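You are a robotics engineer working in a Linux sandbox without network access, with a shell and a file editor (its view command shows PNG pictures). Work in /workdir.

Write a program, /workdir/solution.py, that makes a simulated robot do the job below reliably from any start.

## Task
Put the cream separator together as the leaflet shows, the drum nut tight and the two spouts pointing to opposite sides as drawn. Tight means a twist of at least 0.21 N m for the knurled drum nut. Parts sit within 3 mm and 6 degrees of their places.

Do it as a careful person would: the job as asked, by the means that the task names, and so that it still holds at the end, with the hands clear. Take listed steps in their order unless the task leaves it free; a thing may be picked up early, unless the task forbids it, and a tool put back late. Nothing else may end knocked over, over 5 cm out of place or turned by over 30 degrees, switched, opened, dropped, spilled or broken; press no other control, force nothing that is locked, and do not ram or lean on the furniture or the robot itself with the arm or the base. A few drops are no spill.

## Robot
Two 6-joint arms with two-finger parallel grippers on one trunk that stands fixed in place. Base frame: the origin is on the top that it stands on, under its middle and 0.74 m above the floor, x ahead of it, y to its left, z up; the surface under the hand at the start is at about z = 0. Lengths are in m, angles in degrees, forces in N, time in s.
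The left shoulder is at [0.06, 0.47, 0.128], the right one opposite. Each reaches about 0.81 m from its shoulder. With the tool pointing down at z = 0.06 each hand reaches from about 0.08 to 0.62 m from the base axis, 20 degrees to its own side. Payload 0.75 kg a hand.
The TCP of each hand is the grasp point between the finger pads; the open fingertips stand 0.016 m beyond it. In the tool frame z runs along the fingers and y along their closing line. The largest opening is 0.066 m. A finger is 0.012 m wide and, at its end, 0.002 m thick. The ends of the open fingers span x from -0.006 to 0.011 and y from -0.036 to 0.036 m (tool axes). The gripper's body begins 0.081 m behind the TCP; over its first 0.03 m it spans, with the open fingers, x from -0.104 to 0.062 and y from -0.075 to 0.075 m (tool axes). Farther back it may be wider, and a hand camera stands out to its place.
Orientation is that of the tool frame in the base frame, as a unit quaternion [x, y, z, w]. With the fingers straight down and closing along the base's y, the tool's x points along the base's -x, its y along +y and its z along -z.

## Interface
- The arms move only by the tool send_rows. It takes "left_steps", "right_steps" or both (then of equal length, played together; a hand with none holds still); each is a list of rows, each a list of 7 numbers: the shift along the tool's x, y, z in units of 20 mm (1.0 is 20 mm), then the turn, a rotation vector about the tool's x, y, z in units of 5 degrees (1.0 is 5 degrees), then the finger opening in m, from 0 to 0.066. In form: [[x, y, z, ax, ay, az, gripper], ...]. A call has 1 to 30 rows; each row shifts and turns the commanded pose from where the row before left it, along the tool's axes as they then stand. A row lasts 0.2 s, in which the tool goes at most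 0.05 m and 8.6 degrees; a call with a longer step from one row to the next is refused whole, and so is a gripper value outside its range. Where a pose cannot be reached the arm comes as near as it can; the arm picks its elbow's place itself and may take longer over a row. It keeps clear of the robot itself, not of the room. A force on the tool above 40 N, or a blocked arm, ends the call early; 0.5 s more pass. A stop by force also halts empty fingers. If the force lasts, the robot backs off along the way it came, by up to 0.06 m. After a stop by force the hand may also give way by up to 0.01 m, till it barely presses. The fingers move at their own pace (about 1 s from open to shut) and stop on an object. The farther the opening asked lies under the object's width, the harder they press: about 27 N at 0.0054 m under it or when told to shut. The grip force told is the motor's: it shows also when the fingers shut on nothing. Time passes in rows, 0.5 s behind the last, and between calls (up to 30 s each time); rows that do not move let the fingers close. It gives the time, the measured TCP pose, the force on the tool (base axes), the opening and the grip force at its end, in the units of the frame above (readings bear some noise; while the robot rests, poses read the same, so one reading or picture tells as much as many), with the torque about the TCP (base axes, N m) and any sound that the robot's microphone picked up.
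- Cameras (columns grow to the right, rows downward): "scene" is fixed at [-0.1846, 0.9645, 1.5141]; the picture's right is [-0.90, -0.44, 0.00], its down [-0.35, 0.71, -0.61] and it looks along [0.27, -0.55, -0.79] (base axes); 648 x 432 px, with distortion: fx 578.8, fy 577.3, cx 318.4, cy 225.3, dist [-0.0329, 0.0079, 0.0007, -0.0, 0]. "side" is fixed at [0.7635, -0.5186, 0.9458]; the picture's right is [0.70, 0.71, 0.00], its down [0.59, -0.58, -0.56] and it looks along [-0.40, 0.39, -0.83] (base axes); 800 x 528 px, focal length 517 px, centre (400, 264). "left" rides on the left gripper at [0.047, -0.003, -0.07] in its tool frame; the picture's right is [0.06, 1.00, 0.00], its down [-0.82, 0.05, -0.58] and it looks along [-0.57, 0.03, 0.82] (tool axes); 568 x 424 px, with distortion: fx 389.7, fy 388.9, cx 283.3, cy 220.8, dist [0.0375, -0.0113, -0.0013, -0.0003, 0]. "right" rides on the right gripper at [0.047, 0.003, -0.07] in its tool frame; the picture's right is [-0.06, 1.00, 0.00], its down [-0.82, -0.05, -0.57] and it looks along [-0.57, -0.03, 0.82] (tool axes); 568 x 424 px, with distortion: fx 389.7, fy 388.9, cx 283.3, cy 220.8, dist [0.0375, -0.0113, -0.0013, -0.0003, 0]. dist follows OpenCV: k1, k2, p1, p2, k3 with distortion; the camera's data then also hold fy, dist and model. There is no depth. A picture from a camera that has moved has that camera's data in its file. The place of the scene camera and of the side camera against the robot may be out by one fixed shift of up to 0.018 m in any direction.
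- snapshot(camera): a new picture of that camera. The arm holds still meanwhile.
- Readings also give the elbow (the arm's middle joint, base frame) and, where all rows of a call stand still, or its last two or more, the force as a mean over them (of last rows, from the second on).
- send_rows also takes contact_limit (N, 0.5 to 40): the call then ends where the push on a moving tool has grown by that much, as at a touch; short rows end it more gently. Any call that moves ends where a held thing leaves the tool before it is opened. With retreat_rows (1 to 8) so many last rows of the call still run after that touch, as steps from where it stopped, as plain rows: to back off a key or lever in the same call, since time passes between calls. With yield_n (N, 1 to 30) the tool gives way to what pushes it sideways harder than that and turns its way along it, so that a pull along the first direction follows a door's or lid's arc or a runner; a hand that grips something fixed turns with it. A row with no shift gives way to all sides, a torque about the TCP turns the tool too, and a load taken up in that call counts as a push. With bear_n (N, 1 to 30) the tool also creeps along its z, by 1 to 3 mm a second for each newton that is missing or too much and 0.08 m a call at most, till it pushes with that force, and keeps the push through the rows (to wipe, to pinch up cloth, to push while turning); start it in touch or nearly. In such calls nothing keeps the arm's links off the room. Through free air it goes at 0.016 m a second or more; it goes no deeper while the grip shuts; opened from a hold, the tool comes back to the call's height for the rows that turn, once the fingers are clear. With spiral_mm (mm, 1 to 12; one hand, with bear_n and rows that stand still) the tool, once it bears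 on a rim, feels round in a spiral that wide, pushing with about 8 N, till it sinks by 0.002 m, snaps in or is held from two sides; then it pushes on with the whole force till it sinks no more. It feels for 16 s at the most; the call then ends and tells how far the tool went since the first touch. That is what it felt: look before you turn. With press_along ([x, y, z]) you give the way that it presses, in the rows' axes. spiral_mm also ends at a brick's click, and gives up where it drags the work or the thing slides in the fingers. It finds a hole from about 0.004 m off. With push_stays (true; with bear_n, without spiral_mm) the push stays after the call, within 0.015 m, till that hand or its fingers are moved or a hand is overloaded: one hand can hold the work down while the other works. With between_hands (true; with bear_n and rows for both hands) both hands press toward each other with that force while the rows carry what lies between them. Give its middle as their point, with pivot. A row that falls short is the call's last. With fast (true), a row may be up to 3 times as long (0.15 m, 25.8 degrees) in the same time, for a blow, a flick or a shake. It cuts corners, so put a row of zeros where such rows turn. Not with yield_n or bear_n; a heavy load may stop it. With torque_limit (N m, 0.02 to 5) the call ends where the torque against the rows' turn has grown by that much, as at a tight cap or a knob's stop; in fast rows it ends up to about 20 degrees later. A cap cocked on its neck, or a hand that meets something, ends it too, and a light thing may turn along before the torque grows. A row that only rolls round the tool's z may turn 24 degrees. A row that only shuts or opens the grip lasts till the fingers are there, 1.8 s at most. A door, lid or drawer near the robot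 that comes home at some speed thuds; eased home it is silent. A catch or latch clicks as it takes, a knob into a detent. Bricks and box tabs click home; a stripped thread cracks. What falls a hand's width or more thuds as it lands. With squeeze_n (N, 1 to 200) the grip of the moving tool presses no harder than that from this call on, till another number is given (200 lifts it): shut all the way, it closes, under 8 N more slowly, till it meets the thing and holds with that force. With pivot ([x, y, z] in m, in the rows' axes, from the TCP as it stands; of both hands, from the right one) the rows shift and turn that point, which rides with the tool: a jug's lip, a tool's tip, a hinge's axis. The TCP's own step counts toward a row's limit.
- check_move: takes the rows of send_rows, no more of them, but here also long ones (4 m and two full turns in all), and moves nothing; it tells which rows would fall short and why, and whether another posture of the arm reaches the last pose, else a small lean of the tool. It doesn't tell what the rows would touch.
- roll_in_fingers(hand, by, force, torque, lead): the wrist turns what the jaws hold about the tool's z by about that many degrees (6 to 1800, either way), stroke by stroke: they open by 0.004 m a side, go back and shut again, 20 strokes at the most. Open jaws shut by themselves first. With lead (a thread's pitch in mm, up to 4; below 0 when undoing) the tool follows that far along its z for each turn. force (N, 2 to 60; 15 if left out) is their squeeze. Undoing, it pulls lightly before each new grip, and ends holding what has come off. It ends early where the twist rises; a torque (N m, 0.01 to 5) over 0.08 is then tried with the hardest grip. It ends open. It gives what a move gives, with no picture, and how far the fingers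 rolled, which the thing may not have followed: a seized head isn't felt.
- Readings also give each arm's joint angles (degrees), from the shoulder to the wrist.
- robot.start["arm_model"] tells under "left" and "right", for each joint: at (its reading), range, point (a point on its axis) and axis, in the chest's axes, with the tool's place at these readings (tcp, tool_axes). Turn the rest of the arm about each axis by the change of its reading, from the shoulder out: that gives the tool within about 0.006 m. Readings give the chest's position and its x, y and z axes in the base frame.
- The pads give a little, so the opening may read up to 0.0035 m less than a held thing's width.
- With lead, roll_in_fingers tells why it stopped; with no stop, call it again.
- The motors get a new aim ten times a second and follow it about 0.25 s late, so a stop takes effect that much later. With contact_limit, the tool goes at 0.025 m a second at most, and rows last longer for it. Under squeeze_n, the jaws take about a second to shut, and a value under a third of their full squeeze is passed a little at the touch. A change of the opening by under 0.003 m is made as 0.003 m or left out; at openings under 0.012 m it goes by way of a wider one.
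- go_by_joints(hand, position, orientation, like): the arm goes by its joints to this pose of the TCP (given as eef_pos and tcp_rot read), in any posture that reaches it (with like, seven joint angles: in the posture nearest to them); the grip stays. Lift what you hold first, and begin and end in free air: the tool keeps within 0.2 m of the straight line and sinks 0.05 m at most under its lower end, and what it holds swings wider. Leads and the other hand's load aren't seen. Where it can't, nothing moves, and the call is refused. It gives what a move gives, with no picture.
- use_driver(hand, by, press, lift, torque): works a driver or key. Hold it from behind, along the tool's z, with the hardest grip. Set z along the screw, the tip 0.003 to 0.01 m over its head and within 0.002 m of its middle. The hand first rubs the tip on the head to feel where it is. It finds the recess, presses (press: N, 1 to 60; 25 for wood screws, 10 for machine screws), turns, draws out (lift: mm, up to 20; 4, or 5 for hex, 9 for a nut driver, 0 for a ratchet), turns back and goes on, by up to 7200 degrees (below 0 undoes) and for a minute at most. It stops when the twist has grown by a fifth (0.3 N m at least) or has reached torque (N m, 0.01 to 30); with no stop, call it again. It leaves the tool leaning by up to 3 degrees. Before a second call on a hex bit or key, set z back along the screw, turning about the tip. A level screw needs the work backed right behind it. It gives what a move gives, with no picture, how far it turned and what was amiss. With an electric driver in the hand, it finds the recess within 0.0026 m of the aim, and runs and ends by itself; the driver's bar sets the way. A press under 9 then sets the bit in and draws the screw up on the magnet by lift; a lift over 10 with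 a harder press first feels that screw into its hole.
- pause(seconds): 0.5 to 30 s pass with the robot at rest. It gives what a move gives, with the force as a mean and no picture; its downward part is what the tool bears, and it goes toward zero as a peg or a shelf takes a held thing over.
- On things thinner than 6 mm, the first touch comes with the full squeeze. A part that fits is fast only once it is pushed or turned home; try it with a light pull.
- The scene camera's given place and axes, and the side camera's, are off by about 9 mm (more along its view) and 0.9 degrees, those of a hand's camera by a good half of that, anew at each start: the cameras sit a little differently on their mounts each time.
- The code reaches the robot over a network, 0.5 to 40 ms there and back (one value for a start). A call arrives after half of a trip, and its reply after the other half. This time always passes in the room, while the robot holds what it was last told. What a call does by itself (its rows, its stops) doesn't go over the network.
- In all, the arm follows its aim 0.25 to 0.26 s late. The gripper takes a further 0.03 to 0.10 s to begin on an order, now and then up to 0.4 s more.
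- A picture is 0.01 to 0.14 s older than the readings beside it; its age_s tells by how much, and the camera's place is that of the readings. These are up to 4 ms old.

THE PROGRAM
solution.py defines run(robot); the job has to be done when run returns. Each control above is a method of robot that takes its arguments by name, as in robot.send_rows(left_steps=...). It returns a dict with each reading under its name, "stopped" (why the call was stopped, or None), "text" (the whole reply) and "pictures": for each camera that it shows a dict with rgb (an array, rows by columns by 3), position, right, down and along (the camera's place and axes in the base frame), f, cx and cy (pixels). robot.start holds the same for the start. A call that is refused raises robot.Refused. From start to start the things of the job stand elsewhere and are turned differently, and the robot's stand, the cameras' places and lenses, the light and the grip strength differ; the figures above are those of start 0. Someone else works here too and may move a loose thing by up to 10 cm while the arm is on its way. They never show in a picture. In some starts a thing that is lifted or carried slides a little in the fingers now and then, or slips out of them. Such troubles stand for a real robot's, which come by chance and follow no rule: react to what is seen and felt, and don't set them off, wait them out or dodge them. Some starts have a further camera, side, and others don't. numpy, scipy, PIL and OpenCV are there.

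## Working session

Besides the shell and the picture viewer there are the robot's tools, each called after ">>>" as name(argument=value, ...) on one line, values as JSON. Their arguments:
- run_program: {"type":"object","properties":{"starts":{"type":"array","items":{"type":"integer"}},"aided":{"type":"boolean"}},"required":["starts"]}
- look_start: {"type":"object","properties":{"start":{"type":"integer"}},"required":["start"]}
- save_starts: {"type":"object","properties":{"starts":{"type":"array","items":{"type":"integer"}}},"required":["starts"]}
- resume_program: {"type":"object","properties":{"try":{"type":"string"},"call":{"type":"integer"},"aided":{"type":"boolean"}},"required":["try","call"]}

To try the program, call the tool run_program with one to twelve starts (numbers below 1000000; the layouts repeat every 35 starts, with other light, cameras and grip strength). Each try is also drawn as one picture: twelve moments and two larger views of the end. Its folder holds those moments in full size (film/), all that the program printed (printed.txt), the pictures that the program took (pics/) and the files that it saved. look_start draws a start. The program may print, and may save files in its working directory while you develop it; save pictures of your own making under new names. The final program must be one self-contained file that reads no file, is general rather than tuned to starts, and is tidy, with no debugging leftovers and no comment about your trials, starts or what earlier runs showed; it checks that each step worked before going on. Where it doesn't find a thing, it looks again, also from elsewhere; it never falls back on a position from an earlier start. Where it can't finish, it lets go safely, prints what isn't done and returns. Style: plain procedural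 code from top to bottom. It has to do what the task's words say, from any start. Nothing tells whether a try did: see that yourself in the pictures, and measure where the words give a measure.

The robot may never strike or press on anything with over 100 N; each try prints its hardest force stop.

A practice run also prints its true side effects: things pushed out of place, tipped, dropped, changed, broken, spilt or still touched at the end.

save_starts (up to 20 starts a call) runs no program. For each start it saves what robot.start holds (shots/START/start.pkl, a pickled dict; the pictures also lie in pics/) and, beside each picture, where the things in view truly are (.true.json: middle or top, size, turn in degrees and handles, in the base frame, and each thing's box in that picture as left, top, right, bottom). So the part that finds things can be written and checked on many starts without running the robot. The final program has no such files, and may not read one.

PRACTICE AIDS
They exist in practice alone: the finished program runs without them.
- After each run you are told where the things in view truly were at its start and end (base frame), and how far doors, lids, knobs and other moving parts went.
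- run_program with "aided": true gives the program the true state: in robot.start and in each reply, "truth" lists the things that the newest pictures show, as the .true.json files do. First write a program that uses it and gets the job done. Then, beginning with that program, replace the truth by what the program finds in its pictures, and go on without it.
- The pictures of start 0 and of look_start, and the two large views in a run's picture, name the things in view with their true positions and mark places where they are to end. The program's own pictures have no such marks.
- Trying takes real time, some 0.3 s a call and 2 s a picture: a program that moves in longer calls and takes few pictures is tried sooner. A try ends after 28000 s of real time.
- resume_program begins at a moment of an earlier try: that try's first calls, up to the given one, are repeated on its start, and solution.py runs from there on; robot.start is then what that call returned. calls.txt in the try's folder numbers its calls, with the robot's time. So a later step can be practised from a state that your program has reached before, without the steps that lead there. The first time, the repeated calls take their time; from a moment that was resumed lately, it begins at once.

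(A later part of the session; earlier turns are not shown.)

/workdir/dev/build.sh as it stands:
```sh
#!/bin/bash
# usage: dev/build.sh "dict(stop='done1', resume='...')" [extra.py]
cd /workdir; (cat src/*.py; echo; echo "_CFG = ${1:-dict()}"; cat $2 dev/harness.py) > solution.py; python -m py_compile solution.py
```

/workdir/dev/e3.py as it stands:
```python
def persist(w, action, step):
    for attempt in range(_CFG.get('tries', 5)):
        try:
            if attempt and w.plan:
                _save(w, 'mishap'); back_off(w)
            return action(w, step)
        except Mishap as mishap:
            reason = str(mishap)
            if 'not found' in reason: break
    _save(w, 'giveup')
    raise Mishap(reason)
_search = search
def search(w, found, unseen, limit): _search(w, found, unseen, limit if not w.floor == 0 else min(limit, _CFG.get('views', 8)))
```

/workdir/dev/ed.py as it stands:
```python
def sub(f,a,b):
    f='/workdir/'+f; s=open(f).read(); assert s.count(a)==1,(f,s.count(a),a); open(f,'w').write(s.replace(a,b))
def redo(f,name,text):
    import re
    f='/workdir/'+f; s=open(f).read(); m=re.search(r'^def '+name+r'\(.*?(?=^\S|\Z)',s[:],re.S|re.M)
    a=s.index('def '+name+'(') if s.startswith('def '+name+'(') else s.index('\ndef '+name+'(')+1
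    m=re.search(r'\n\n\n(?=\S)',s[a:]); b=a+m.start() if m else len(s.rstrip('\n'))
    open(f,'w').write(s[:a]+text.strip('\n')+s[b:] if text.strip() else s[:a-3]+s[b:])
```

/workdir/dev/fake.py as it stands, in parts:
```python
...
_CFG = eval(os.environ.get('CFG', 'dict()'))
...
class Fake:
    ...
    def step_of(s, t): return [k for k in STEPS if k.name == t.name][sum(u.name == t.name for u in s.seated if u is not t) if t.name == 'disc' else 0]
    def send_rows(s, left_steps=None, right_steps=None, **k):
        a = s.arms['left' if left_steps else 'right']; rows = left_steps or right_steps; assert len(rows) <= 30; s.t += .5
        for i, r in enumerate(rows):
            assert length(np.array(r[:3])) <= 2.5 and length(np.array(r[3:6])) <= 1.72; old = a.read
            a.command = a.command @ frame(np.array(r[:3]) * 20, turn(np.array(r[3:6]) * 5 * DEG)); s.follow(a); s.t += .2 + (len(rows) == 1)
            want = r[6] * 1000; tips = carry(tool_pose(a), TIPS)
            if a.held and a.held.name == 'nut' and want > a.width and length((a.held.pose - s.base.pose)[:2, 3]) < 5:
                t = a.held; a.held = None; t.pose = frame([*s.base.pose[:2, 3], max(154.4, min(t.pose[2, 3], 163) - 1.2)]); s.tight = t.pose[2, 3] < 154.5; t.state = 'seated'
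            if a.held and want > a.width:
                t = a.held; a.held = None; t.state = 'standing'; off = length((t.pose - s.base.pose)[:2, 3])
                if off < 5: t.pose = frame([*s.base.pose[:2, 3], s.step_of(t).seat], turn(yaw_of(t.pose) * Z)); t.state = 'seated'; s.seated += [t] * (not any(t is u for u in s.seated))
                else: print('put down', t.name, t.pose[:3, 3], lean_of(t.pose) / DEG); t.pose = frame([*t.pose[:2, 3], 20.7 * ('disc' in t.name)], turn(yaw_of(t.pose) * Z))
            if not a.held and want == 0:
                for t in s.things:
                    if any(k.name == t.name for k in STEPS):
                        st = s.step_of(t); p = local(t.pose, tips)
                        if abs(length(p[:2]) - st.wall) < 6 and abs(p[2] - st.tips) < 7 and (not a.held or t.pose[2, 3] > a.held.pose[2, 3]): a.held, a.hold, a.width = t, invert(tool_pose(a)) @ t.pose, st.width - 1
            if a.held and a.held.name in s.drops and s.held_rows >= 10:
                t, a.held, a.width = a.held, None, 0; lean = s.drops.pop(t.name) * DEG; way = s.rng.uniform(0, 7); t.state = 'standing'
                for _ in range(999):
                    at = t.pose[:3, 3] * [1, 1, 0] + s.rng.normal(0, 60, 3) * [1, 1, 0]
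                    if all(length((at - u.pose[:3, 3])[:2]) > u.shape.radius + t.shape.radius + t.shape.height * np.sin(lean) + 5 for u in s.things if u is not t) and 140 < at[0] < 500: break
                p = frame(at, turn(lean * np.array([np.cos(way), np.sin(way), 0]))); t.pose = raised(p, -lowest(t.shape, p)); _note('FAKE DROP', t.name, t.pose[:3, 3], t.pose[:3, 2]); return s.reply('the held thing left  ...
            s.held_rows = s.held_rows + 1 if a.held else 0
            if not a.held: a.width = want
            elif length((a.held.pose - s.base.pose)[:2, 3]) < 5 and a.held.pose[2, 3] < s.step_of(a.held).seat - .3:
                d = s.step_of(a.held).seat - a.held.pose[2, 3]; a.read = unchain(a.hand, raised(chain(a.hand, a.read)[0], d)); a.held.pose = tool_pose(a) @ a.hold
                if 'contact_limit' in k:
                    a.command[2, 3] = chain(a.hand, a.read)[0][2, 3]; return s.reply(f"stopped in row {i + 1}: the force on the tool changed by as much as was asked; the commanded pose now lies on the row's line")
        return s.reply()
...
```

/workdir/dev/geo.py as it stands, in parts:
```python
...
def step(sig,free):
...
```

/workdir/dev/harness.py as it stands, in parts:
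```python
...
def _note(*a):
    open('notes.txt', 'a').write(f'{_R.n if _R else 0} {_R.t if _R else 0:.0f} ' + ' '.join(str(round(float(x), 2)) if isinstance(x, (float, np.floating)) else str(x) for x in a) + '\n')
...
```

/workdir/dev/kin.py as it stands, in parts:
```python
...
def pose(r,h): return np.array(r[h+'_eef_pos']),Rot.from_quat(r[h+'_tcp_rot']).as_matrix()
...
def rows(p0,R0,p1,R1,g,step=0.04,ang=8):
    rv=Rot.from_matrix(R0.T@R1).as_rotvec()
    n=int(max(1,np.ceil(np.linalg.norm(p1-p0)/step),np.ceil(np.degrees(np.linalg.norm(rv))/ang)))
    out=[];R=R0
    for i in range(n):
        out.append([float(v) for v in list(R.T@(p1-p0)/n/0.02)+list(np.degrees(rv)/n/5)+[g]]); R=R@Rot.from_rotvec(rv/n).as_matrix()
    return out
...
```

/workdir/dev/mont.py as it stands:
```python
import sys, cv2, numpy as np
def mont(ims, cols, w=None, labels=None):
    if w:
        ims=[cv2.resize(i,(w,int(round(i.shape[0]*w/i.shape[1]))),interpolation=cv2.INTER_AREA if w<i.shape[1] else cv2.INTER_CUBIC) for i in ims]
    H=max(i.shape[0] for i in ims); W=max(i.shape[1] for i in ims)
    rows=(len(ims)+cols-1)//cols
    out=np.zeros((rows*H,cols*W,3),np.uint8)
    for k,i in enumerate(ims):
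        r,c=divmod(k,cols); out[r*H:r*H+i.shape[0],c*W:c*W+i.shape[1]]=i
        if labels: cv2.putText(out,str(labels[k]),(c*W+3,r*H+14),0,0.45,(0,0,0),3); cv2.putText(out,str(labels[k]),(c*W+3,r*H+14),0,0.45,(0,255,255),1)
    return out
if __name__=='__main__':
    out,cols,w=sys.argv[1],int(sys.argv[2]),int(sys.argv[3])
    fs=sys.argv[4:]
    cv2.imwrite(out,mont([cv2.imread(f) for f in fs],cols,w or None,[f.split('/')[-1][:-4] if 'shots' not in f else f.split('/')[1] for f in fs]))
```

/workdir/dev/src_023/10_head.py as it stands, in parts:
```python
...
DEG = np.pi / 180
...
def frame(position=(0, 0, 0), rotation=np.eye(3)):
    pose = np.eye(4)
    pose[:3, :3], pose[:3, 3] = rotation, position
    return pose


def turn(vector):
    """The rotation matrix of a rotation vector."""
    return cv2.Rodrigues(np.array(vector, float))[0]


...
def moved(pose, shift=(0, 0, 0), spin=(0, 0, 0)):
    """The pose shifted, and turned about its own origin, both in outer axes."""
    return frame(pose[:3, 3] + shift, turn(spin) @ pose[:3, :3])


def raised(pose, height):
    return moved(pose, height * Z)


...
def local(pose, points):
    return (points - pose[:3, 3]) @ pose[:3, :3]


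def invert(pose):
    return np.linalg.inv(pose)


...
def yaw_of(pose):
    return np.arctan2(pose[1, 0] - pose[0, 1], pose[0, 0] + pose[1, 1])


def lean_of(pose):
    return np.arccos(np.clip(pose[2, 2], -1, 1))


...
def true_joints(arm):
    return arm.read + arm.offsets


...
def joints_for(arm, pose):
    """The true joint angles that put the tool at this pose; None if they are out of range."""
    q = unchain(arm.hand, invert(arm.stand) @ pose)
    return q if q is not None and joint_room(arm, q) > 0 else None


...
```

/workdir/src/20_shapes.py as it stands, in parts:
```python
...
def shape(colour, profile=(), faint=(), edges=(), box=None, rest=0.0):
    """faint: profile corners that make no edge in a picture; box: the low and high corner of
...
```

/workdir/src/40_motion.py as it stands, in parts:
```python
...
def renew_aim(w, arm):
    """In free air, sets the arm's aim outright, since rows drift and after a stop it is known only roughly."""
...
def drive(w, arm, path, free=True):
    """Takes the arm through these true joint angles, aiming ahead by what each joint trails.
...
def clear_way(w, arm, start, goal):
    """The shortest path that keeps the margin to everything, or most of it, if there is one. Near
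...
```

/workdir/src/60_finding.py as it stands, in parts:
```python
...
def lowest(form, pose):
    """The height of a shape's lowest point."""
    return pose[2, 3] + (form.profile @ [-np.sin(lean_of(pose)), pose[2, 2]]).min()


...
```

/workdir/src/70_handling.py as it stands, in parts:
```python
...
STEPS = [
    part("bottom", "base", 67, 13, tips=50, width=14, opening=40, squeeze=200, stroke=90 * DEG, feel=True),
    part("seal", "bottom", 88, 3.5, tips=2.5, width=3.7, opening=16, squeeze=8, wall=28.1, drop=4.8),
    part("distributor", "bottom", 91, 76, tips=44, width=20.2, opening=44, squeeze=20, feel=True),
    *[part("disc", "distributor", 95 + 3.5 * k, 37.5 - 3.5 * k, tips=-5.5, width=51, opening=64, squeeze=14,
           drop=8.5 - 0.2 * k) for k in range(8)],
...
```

```bash
cd /workdir && awk '$1>=66' /tmp/fake16/notes.txt | sed -E 's/ +/ /g' | cut -c1-170; ls /tmp/fake16/ov | tail -12; cd /tmp/fake16/ov; python /workdir/dev/mont.py /workdir/dev/v/a.png 3 420 $(ls | awk '$1>"0066"' | head -6)
```

```text
66 102 FAKE DROP bottom [208.43 43.23 27.03] [-0.15 0.95 0.26]
66 103 reply send_rows the held thing left the tool
66 103 MISHAP the held thing left the tool
66 103 CHECKPOINT mishap cpu 34 09:35:54 MB 289
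67 105 fingers (40,) width 40.0 force 0
71 111 view 71 right play [-0.01 0. 0.01 0.01 0. 0.02] base:0.95[-0.5 -0.2 1.2] disc:0.96 seal:0.75 hood:0.99 missed []
71 111 FALLEN? bottom 71 0 cpu 2.74
73 112 view 73 right play [ 0. 0.01 0. -0.01 -0.01 -0. ] seal:0.77 hood:0.99 missed []
73 112 FALLEN? bottom 73 0 cpu 3.28
75 114 view 75 right play [-0. -0.01 0. -0. 0.01 0.01] base:0.95[-0.2 0.1 0.1] cream spout:0.93 nut:0.82 seal:0.73 hood:0.98 skim spout:0.95 missed []
75 114 FALLEN? bottom 75 0 cpu 3.61
77 118 view 77 right play [ 0. 0.01 0.01 -0.01 -0.01 -0.01] holder:0.98 float:0.95 tap:0.65 bowl:0.97 missed []
77 118 FALLEN? bottom 77 0 cpu 1.31
79 121 view 79 right play [ 0.01 -0.01 -0. 0. 0.02 -0.02] disc:0.94 disc:0.99 disc:0.98 distributor:0.94 disc:0.97 hood:0.99 disc:0.96 missed []
79 121 FALLEN? bottom 79 0 cpu 2.01
81 123 view 81 right play [-0.01 -0.01 -0. 0.01 0.02 -0. ] base:1.00[-0. -0. 0.1] top disc:0.89 disc:0.98 disc:0.98 disc:0.98 disc:0.99 disc:0.98 disc:0.95 disc:0.96 hood
81 123 FALLEN? bottom 81 0 cpu 2.97
83 127 view 83 right play [-0. -0.01 -0.01 0. -0. 0.02] bowl:0.99 chamber:0.95 missed []
83 127 FALLEN? bottom 83 0 cpu 0.07
86 131 view 86 left play [ 0.01 0. 0. 0.01 0.01 -0.01] disc:0.91 disc:0.98 missed []
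86 131 FALLEN? bottom 86 0 cpu 0.81
86 131 MISHAP the bottom is not found
86 131 CHECKPOINT giveup cpu 55 09:36:15 MB 289
86 131 MISHAP the bottom is not found
87 132 CHECKPOINT end cpu 55 09:36:15 MB 289
0056.jpg
0058.jpg
0060.jpg
0062.jpg
0071.jpg
0073.jpg
0075.jpg
0077.jpg
0079.jpg
0081.jpg
0083.jpg
0086.jpg
```

View /workdir/dev/v/a.png

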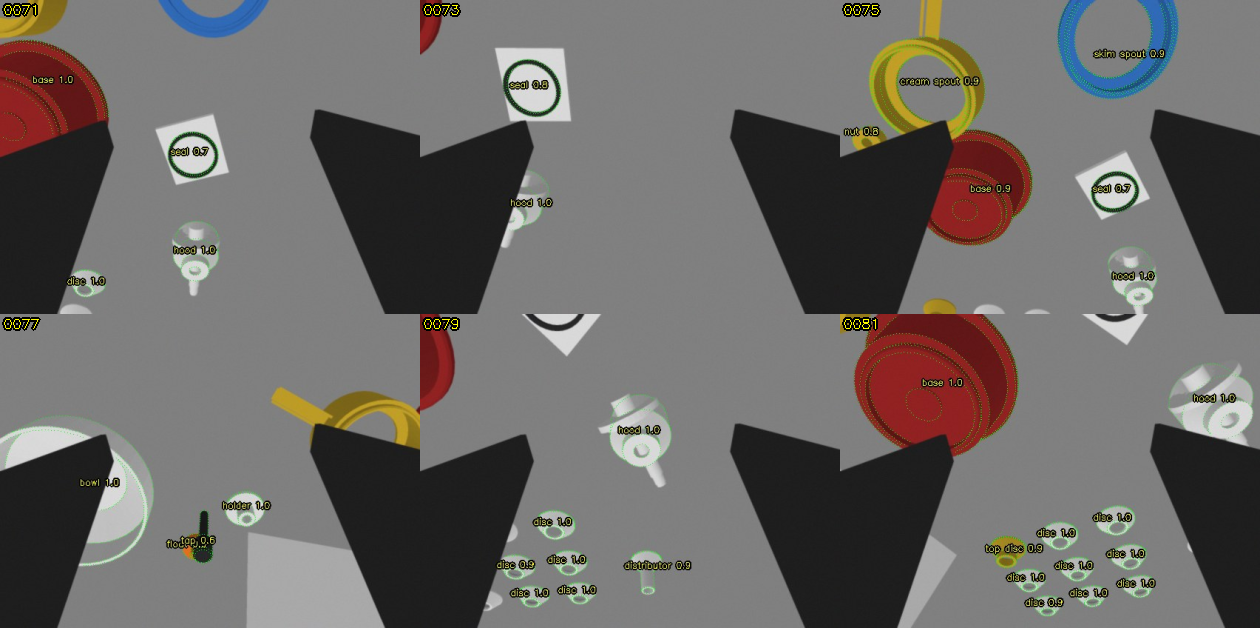

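```bash
cd /workdir && python - <<'EOF'
import sys; sys.path.insert(0,'dev')
from ed import *
sub('dev/fake.py',"for _ in range(999):\n                    at = t.pose[:3, 3] * [1, 1, 0] + s.rng.normal(0, 60, 3) * [1, 1, 0]","for _ in range(9999):\n                    at = t.pose[:3, 3] * [1, 1, 0] + s.rng.normal(0, 60 + _ / 10, 3) * [1, 1, 0]")
EOF
(DROPS="{'tap':85,'float':100,'hood':90,'distributor':70,'skim spout':180,'top disc':180}" EXTRA=/workdir/dev/e3.py CFG="dict(tries=10,only=[0,2,11,12,14,17,19])" python dev/fake.py 18 > /tmp/f0.txt 2>&1 &); DROPS="{'tap':85,'disc':180,'hood':180,'nut':90,'bottom':75}" EXTRA=/workdir/dev/e3.py CFG="dict(tries=10,only=[0,1,2,3,12,13,17,19])" timeout 560 python dev/fake.py 16 > /tmp/f16.txt 2>&1;  cat /tmp/f0.txt /tmp/f16.txt; for k in 18 16; do echo == $k; grep -E 'MISHAP|FAKE|FALLEN |PUT|PLAN|Error' /tmp/fake$k/notes.txt | sed -E 's/ +/ /g; s/ cpu .*//' | cut -c1-130; done
```

```text
Stopped, since the bottom is not found. Not done: bottom, seal, distributor, disc, hood, nut, float, tap.
calls 87 t 132.1 cpu 52 steps 0
16 closest (7.3, 65)
== 18
45 70 PLAN bottom standing [170. 72. 0.] lean 0 ('right', '', 'tilt', 14, 'place', 49, 'cost', 1.4)
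70 115 PLAN distributor standing [653. 202. 0.] lean 0 ('left', '', 'tilt', 42, 'place', -57, 'cost', 7.1)
81 132 FAKE DROP distributor [442.09 509.99 23.49] [-0.87 0.36 0.34]
81 133 MISHAP the held thing left the tool
== 16
56 86 PLAN bottom standing [116. -29. 0.] lean 0 ('right', '', 'tilt', 14, 'place', 49, 'cost', 1.1)
66 102 FAKE DROP bottom [ 210.68 -712.94 27.03] [-0.15 0.95 0.26]
66 103 MISHAP the held thing left the tool
86 131 MISHAP the bottom is not found
86 131 MISHAP the bottom is not found
```

```bash
cd /workdir && pkill -f fake.py; python - <<'EOF'
import sys; sys.path.insert(0,'dev')
from ed import *
sub('dev/fake.py',"u.shape.radius + t.shape.radius + t.shape.height * np.sin(lean) + 5 for u","u.shape.radius + np.hypot(t.shape.radius, t.shape.height / 2) + 3 for u")
sub('dev/fake.py',"t.pose = raised(p, -lowest(t.shape, p));","t.pose = moved(p, -lowest(t.shape, p) * Z - p[:3, 2] * [1, 1, 0] * t.shape.height / 2);")
sub('dev/fake.py',"60 + _ / 10","60 + _ / 100")
sub('dev/fake.py',"t.pose = frame([*t.pose[:2, 3], 20.7 * ('disc' in t.name)], turn(yaw_of(t.pose) * Z))","t.pose = frame([*t.pose[:2, 3], 20.7 * ('disc' in t.name and t.pose[2, 3] > 15 and lean_of(t.pose) < .1)], turn(yaw_of(t.pose) * Z)) if lean_of(t.pose) < 75 * DEG else raised(t.pose, -lowest(t.shape, t.pose))")
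EOF
(DROPS="{'tap':85,'float':100,'hood':90,'distributor':70,'skim spout':180,'top disc':180}" EXTRA=/workdir/dev/e3.py CFG="dict(tries=10,only=[0,2,11,12,14,17,19])" timeout 560 python dev/fake.py 18 > /tmp/f0.txt 2>&1 &); DROPS="{'tap':85,'disc':180,'hood':180,'nut':90,'bottom':75}" EXTRA=/workdir/dev/e3.py CFG="dict(tries=10,only=[0,1,2,3,12,13,17,19])" timeout 560 python dev/fake.py 16 > /tmp/f16.txt 2>&1; while pgrep -f fake.py >/dev/null; do sleep 3; done; cat /tmp/f0.txt /tmp/f16.txt; for k in 18 16; do echo == $k; grep -E 'MISHAP|FAKE|FALLEN |PUT|PLAN|Error' /tmp/fake$k/notes.txt | sed -E 's/ +/ /g; s/ cpu .*//' | cut -c1-130; done
```

```text
Stopped, since the top disc is not in the fingers. Not done: top disc, hood, skim spout, float, tap.
calls 207 t 364.2 cpu 137 steps 2
18 closest (3.5, 106)
Stopped, since the disc is not in the fingers. Not done: disc, hood, nut, float, tap.
calls 226 t 396.8 cpu 127 steps 3
16 closest (3.0, 127)
== 18
45 70 PLAN bottom standing [170. 72. 0.] lean 0 ('right', '', 'tilt', 14, 'place', 49, 'cost', 1.4)
70 115 PLAN distributor standing [653. 202. 0.] lean 0 ('left', '', 'tilt', 42, 'place', -57, 'cost', 7.1)
81 132 FAKE DROP distributor [501.05 426.99 23.49] [-0.87 0.36 0.34]
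81 133 MISHAP the held thing left the tool
90 144 FALLEN distributor [502.08 426.36 23.53] lean [-49.89 20.42] axis [-0.87 0.36 0.34] low 0.01
90 144 PLAN distributor loose [502. 426. 24.] lean 70 ('left', '', 'tilt', 42, 'place', -57, 'cost', 7.3)
110 181 PLAN top disc standing [510. 170. 21.] lean 0 ('left', '', 'tilt', 35, 'place', -57, 'cost', 5.9)
118 190 FAKE DROP top disc [368.45 27.52 23.1 ] [-0. -0. -1.]
118 192 MISHAP the held thing left the tool
125 201 FALLEN top disc [367.85 27.3 23.06] lean [-0.06 -0.3 ] axis [-0. -0.01 -1. ] low -0.11
125 201 PLAN top disc loose [368. 27. 23.] lean 180 None
125 201 PLAN top disc loose [368. 27. 23.] lean 180 ('right', 'ASIDE', 'tilt', -126, 'place', 0, 'cost', 30.9)
132 215 MISHAP the top disc is not in the fingers
134 219 PLAN top disc loose [368. 27. 23.] lean 180 None
134 219 PLAN top disc loose [368. 27. 23.] lean 180 ('left', 'ASIDE', 'tilt', -126, 'place', 0, 'cost', 31.3)
141 234 MISHAP the top disc is not in the fingers
143 237 PLAN top disc loose [368. 27. 23.] lean 180 None
143 237 PLAN top disc loose [368. 27. 23.] lean 180 ('left', 'ASIDE', 'tilt', 140, 'place', 0, 'cost', 32.1)
150 251 MISHAP the top disc is not in the fingers
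152 254 PLAN top disc loose [369. 27. 22.] lean 180 None
152 254 PLAN top disc loose [369. 27. 22.] lean 180 ('right', 'ASIDE', 'tilt', 140, 'place', 0, 'cost', 32.3)
160 274 MISHAP the top disc is not in the fingers
162 277 PLAN top disc loose [369. 27. 22.] lean 180 None
162 277 PLAN top disc loose [369. 27. 22.] lean 180 ('right', 'ASIDE', 'tilt', -126, 'place', 0, 'cost', 32.4)
168 288 MISHAP the top disc is not in the fingers
170 292 PLAN top disc loose [368. 27. 23.] lean 180 None
170 292 PLAN top disc loose [368. 27. 23.] lean 180 ('right', 'ASIDE', 'tilt', 140, 'place', 0, 'cost', 34.6)
177 305 MISHAP the top disc is not in the fingers
179 309 PLAN top disc loose [369. 27. 22.] lean 180 None
179 309 PLAN top disc loose [369. 27. 22.] lean 180 ('left', 'ASIDE', 'tilt', 140, 'place', 0, 'cost', 35.3)
187 329 MISHAP the top disc is not in the fingers
189 332 PLAN top disc loose [369. 27. 22.] lean 180 None
189 332 PLAN top disc loose [369. 27. 22.] lean 180 ('left', 'ASIDE', 'tilt', -126, 'place', 0, 'cost', 35.4)
196 345 MISHAP the top disc is not in the fingers
198 348 PLAN top disc loose [368. 27. 23.] lean 180 None
198 348 PLAN top disc loose [368. 27. 23.] lean 180 ('left', 'ASIDE', 'tilt', -161, 'place', 0, 'cost', 36.2)
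204 356 MISHAP the top disc is not in the fingers
204 356 MISHAP the top disc is not in the fingers
== 16
56 86 PLAN bottom standing [116. -29. 0.] lean 0 ('right', '', 'tilt', 14, 'place', 49, 'cost', 1.1)
66 102 FAKE DROP bottom [313.58 11.75 27.03] [-0.15 0.95 0.26]
66 103 MISHAP the held thing left the tool
73 114 FALLEN bottom [313.63 11.84 26.96] lean [-8.55 54.66] axis [-0.15 0.95 0.26] low -0.05
73 114 PLAN bottom loose [314. 12. 27.] lean 75 ('left', '', 'tilt', 49, 'place', -57, 'cost', 7.8)
97 165 PLAN seal standing [232. -55. 16.] lean 0 ('left', '', 'tilt', 49, 'place', -47, 'cost', 14.7)
112 192 PLAN distributor standing [262. 326. 0.] lean 0 ('left', '', 'tilt', 42, 'place', -57, 'cost', 8.1)
131 224 PLAN disc standing [349. 185. 21.] lean 0 ('left', '', 'tilt', 35, 'place', -57, 'cost', 6.0)
139 235 FAKE DROP disc [346.19 191.45 15. ] [ 0. 0. -1.]
139 236 MISHAP the held thing left the tool
146 246 FALLEN disc [346.38 191.87 14.79] lean [-0.9 -0.69] axis [-0.02 -0.01 -1. ] low -0.48
146 246 PLAN disc loose [346. 192. 15.] lean 179 None
146 246 PLAN disc loose [346. 192. 15.] lean 179 ('right', 'ASIDE', 'tilt', -126, 'place', 0, 'cost', 32.6)
153 260 MISHAP the disc is not in the fingers
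155 264 PLAN disc loose [346. 190. 15.] lean 180 None
155 264 PLAN disc loose [346. 190. 15.] lean 180 ('left', 'ASIDE', 'tilt', -126, 'place', 0, 'cost', 33.3)
162 279 MISHAP the disc is not in the fingers
164 282 PLAN disc loose [346. 191. 15.] lean 180 None
164 282 PLAN disc loose [346. 191. 15.] lean 180 ('left', 'ASIDE', 'tilt', 140, 'place', 0, 'cost', 33.1)
171 296 MISHAP the disc is not in the fingers
173 299 PLAN disc loose [346. 191. 15.] lean 179 None
173 299 PLAN disc loose [346. 191. 15.] lean 179 ('left', 'ASIDE', 'tilt', 147, 'place', 0, 'cost', 34.2)
179 307 MISHAP the disc is not in the fingers
181 310 PLAN disc loose [346. 191. 15.] lean 177 None
181 310 PLAN disc loose [346. 191. 15.] lean 177 ('left', 'ASIDE', 'tilt', 147, 'place', 0, 'cost', 35.0)
187 321 MISHAP the disc is not in the fingers
189 325 PLAN disc loose [346. 191. 15.] lean 177 None
189 325 PLAN disc loose [346. 191. 15.] lean 177 ('left', 'ASIDE', 'tilt', -140, 'place', 0, 'cost', 34.6)
196 337 MISHAP the disc is not in the fingers
198 340 PLAN disc loose [346. 192. 15.] lean 179 None
198 340 PLAN disc loose [346. 192. 15.] lean 179 ('left', 'ASIDE', 'tilt', -126, 'place', 0, 'cost', 34.4)
205 353 MISHAP the disc is not in the fingers
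207 356 PLAN disc loose [346. 191. 15.] lean 180 None
207 356 PLAN disc loose [346. 191. 15.] lean 180 ('right', 'ASIDE', 'tilt', -126, 'place', 0, 'cost', 34.7)
214 371 MISHAP the disc is not in the fingers
216 374 PLAN disc loose [346. 191. 15.] lean 180 None
216 374 PLAN disc loose [346. 191. 15.] lean 180 ('left', 'ASIDE', 'tilt', -126, 'place', 0, 'cost', 35.7)
223 389 MISHAP the disc is not in the fingers
223 389 MISHAP the disc is not in the fingers
```

```bash
cd /workdir && cat > dev/e6.py <<'EOF'
# one deliberate drop inside the real assembly
_rng = np.random.default_rng(int(''.join(c for c in __import__('os').getcwd().split('start')[-1] if c.isdigit()) or 0))
_hold_at = hold_at
def hold_at(w, arm, step, pose):
    k = [i for i, s in enumerate(list(STEPS)) if s is step]
    if k and k[0] in _CFG.get('drop', []) and not w.plan.aside:
        _CFG['drop'].remove(k[0])
        if arm.lost: renew_aim(w, arm)
        path = clear_way(w, arm, true_joints(arm), joints_for(arm, pose @ invert(arm.hold)))
        if path:
            n = int(_rng.integers(1, max(4, len(path) * 0.55))); opening = arm.width + 6; send = w.robot.send_rows
            def once(**k):
                key = arm.hand + '_steps'; rows = k[key][:n + 2]; rows[n][6] = rows[n + 1][6] = min(opening, 66) / 1000
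                del w.robot.send_rows; send(**{key: rows}); r = dict(send(**{key: [[0] * 7]})); r['stopped'] = 'DROPPED'; return r
            w.robot.send_rows = once
            _note('FALLEN drop', step.name, 'row', n, 'of', len(path)); drive(w, arm, path)
    return _hold_at(w, arm, step, pose)
EOF
python - <<'EOF'
import sys; sys.path.insert(0,'/workdir/dev')
from ed import *
sub('dev/fake.py',"st = s.step_of(t); p = local(t.pose, tips)","st = _W.plan.step if _W.plan.step.name == t.name else s.step_of(t); p = local(t.pose, tips)")
EOF
cat dev/e3.py dev/e6.py > dev/e36.py
dev/build.sh "dict(only=[0,1,2,3,4,5,6,7,8,9,10,11,12,14,15,16,17,18,19], tries=10, views=12, limit=6000, per={53:dict(drop=[14]),54:dict(drop=[15]),55:dict(drop=[16]),56:dict(drop=[17]),57:dict(drop=[18]),58:dict(drop=[19]),59:dict(drop=[12]),60:dict(drop=[10]),61:dict(drop=[11]),62:dict(drop=[17,19])})" dev/e36.py
cp -r src dev/src_024
(DROPS="{'tap':85,'float':100,'hood':90,'skim spout':180,'top disc':180}" EXTRA=/workdir/dev/e3.py CFG="dict(tries=10,only=[0,2,11,12,14,17,19])" timeout 1500 python dev/fake.py 18 > /tmp/f0.txt 2>&1; DROPS="{'tap':85,'disc':180,'hood':180,'nut':90}" EXTRA=/workdir/dev/e3.py CFG="dict(tries=10,only=[0,1,2,3,12,13,17,19])" timeout 1500 python dev/fake.py 16 > /tmp/f16.txt 2>&1 ) > /dev/null 2>&1 &
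sleep 1
```

```text
(no output)
```

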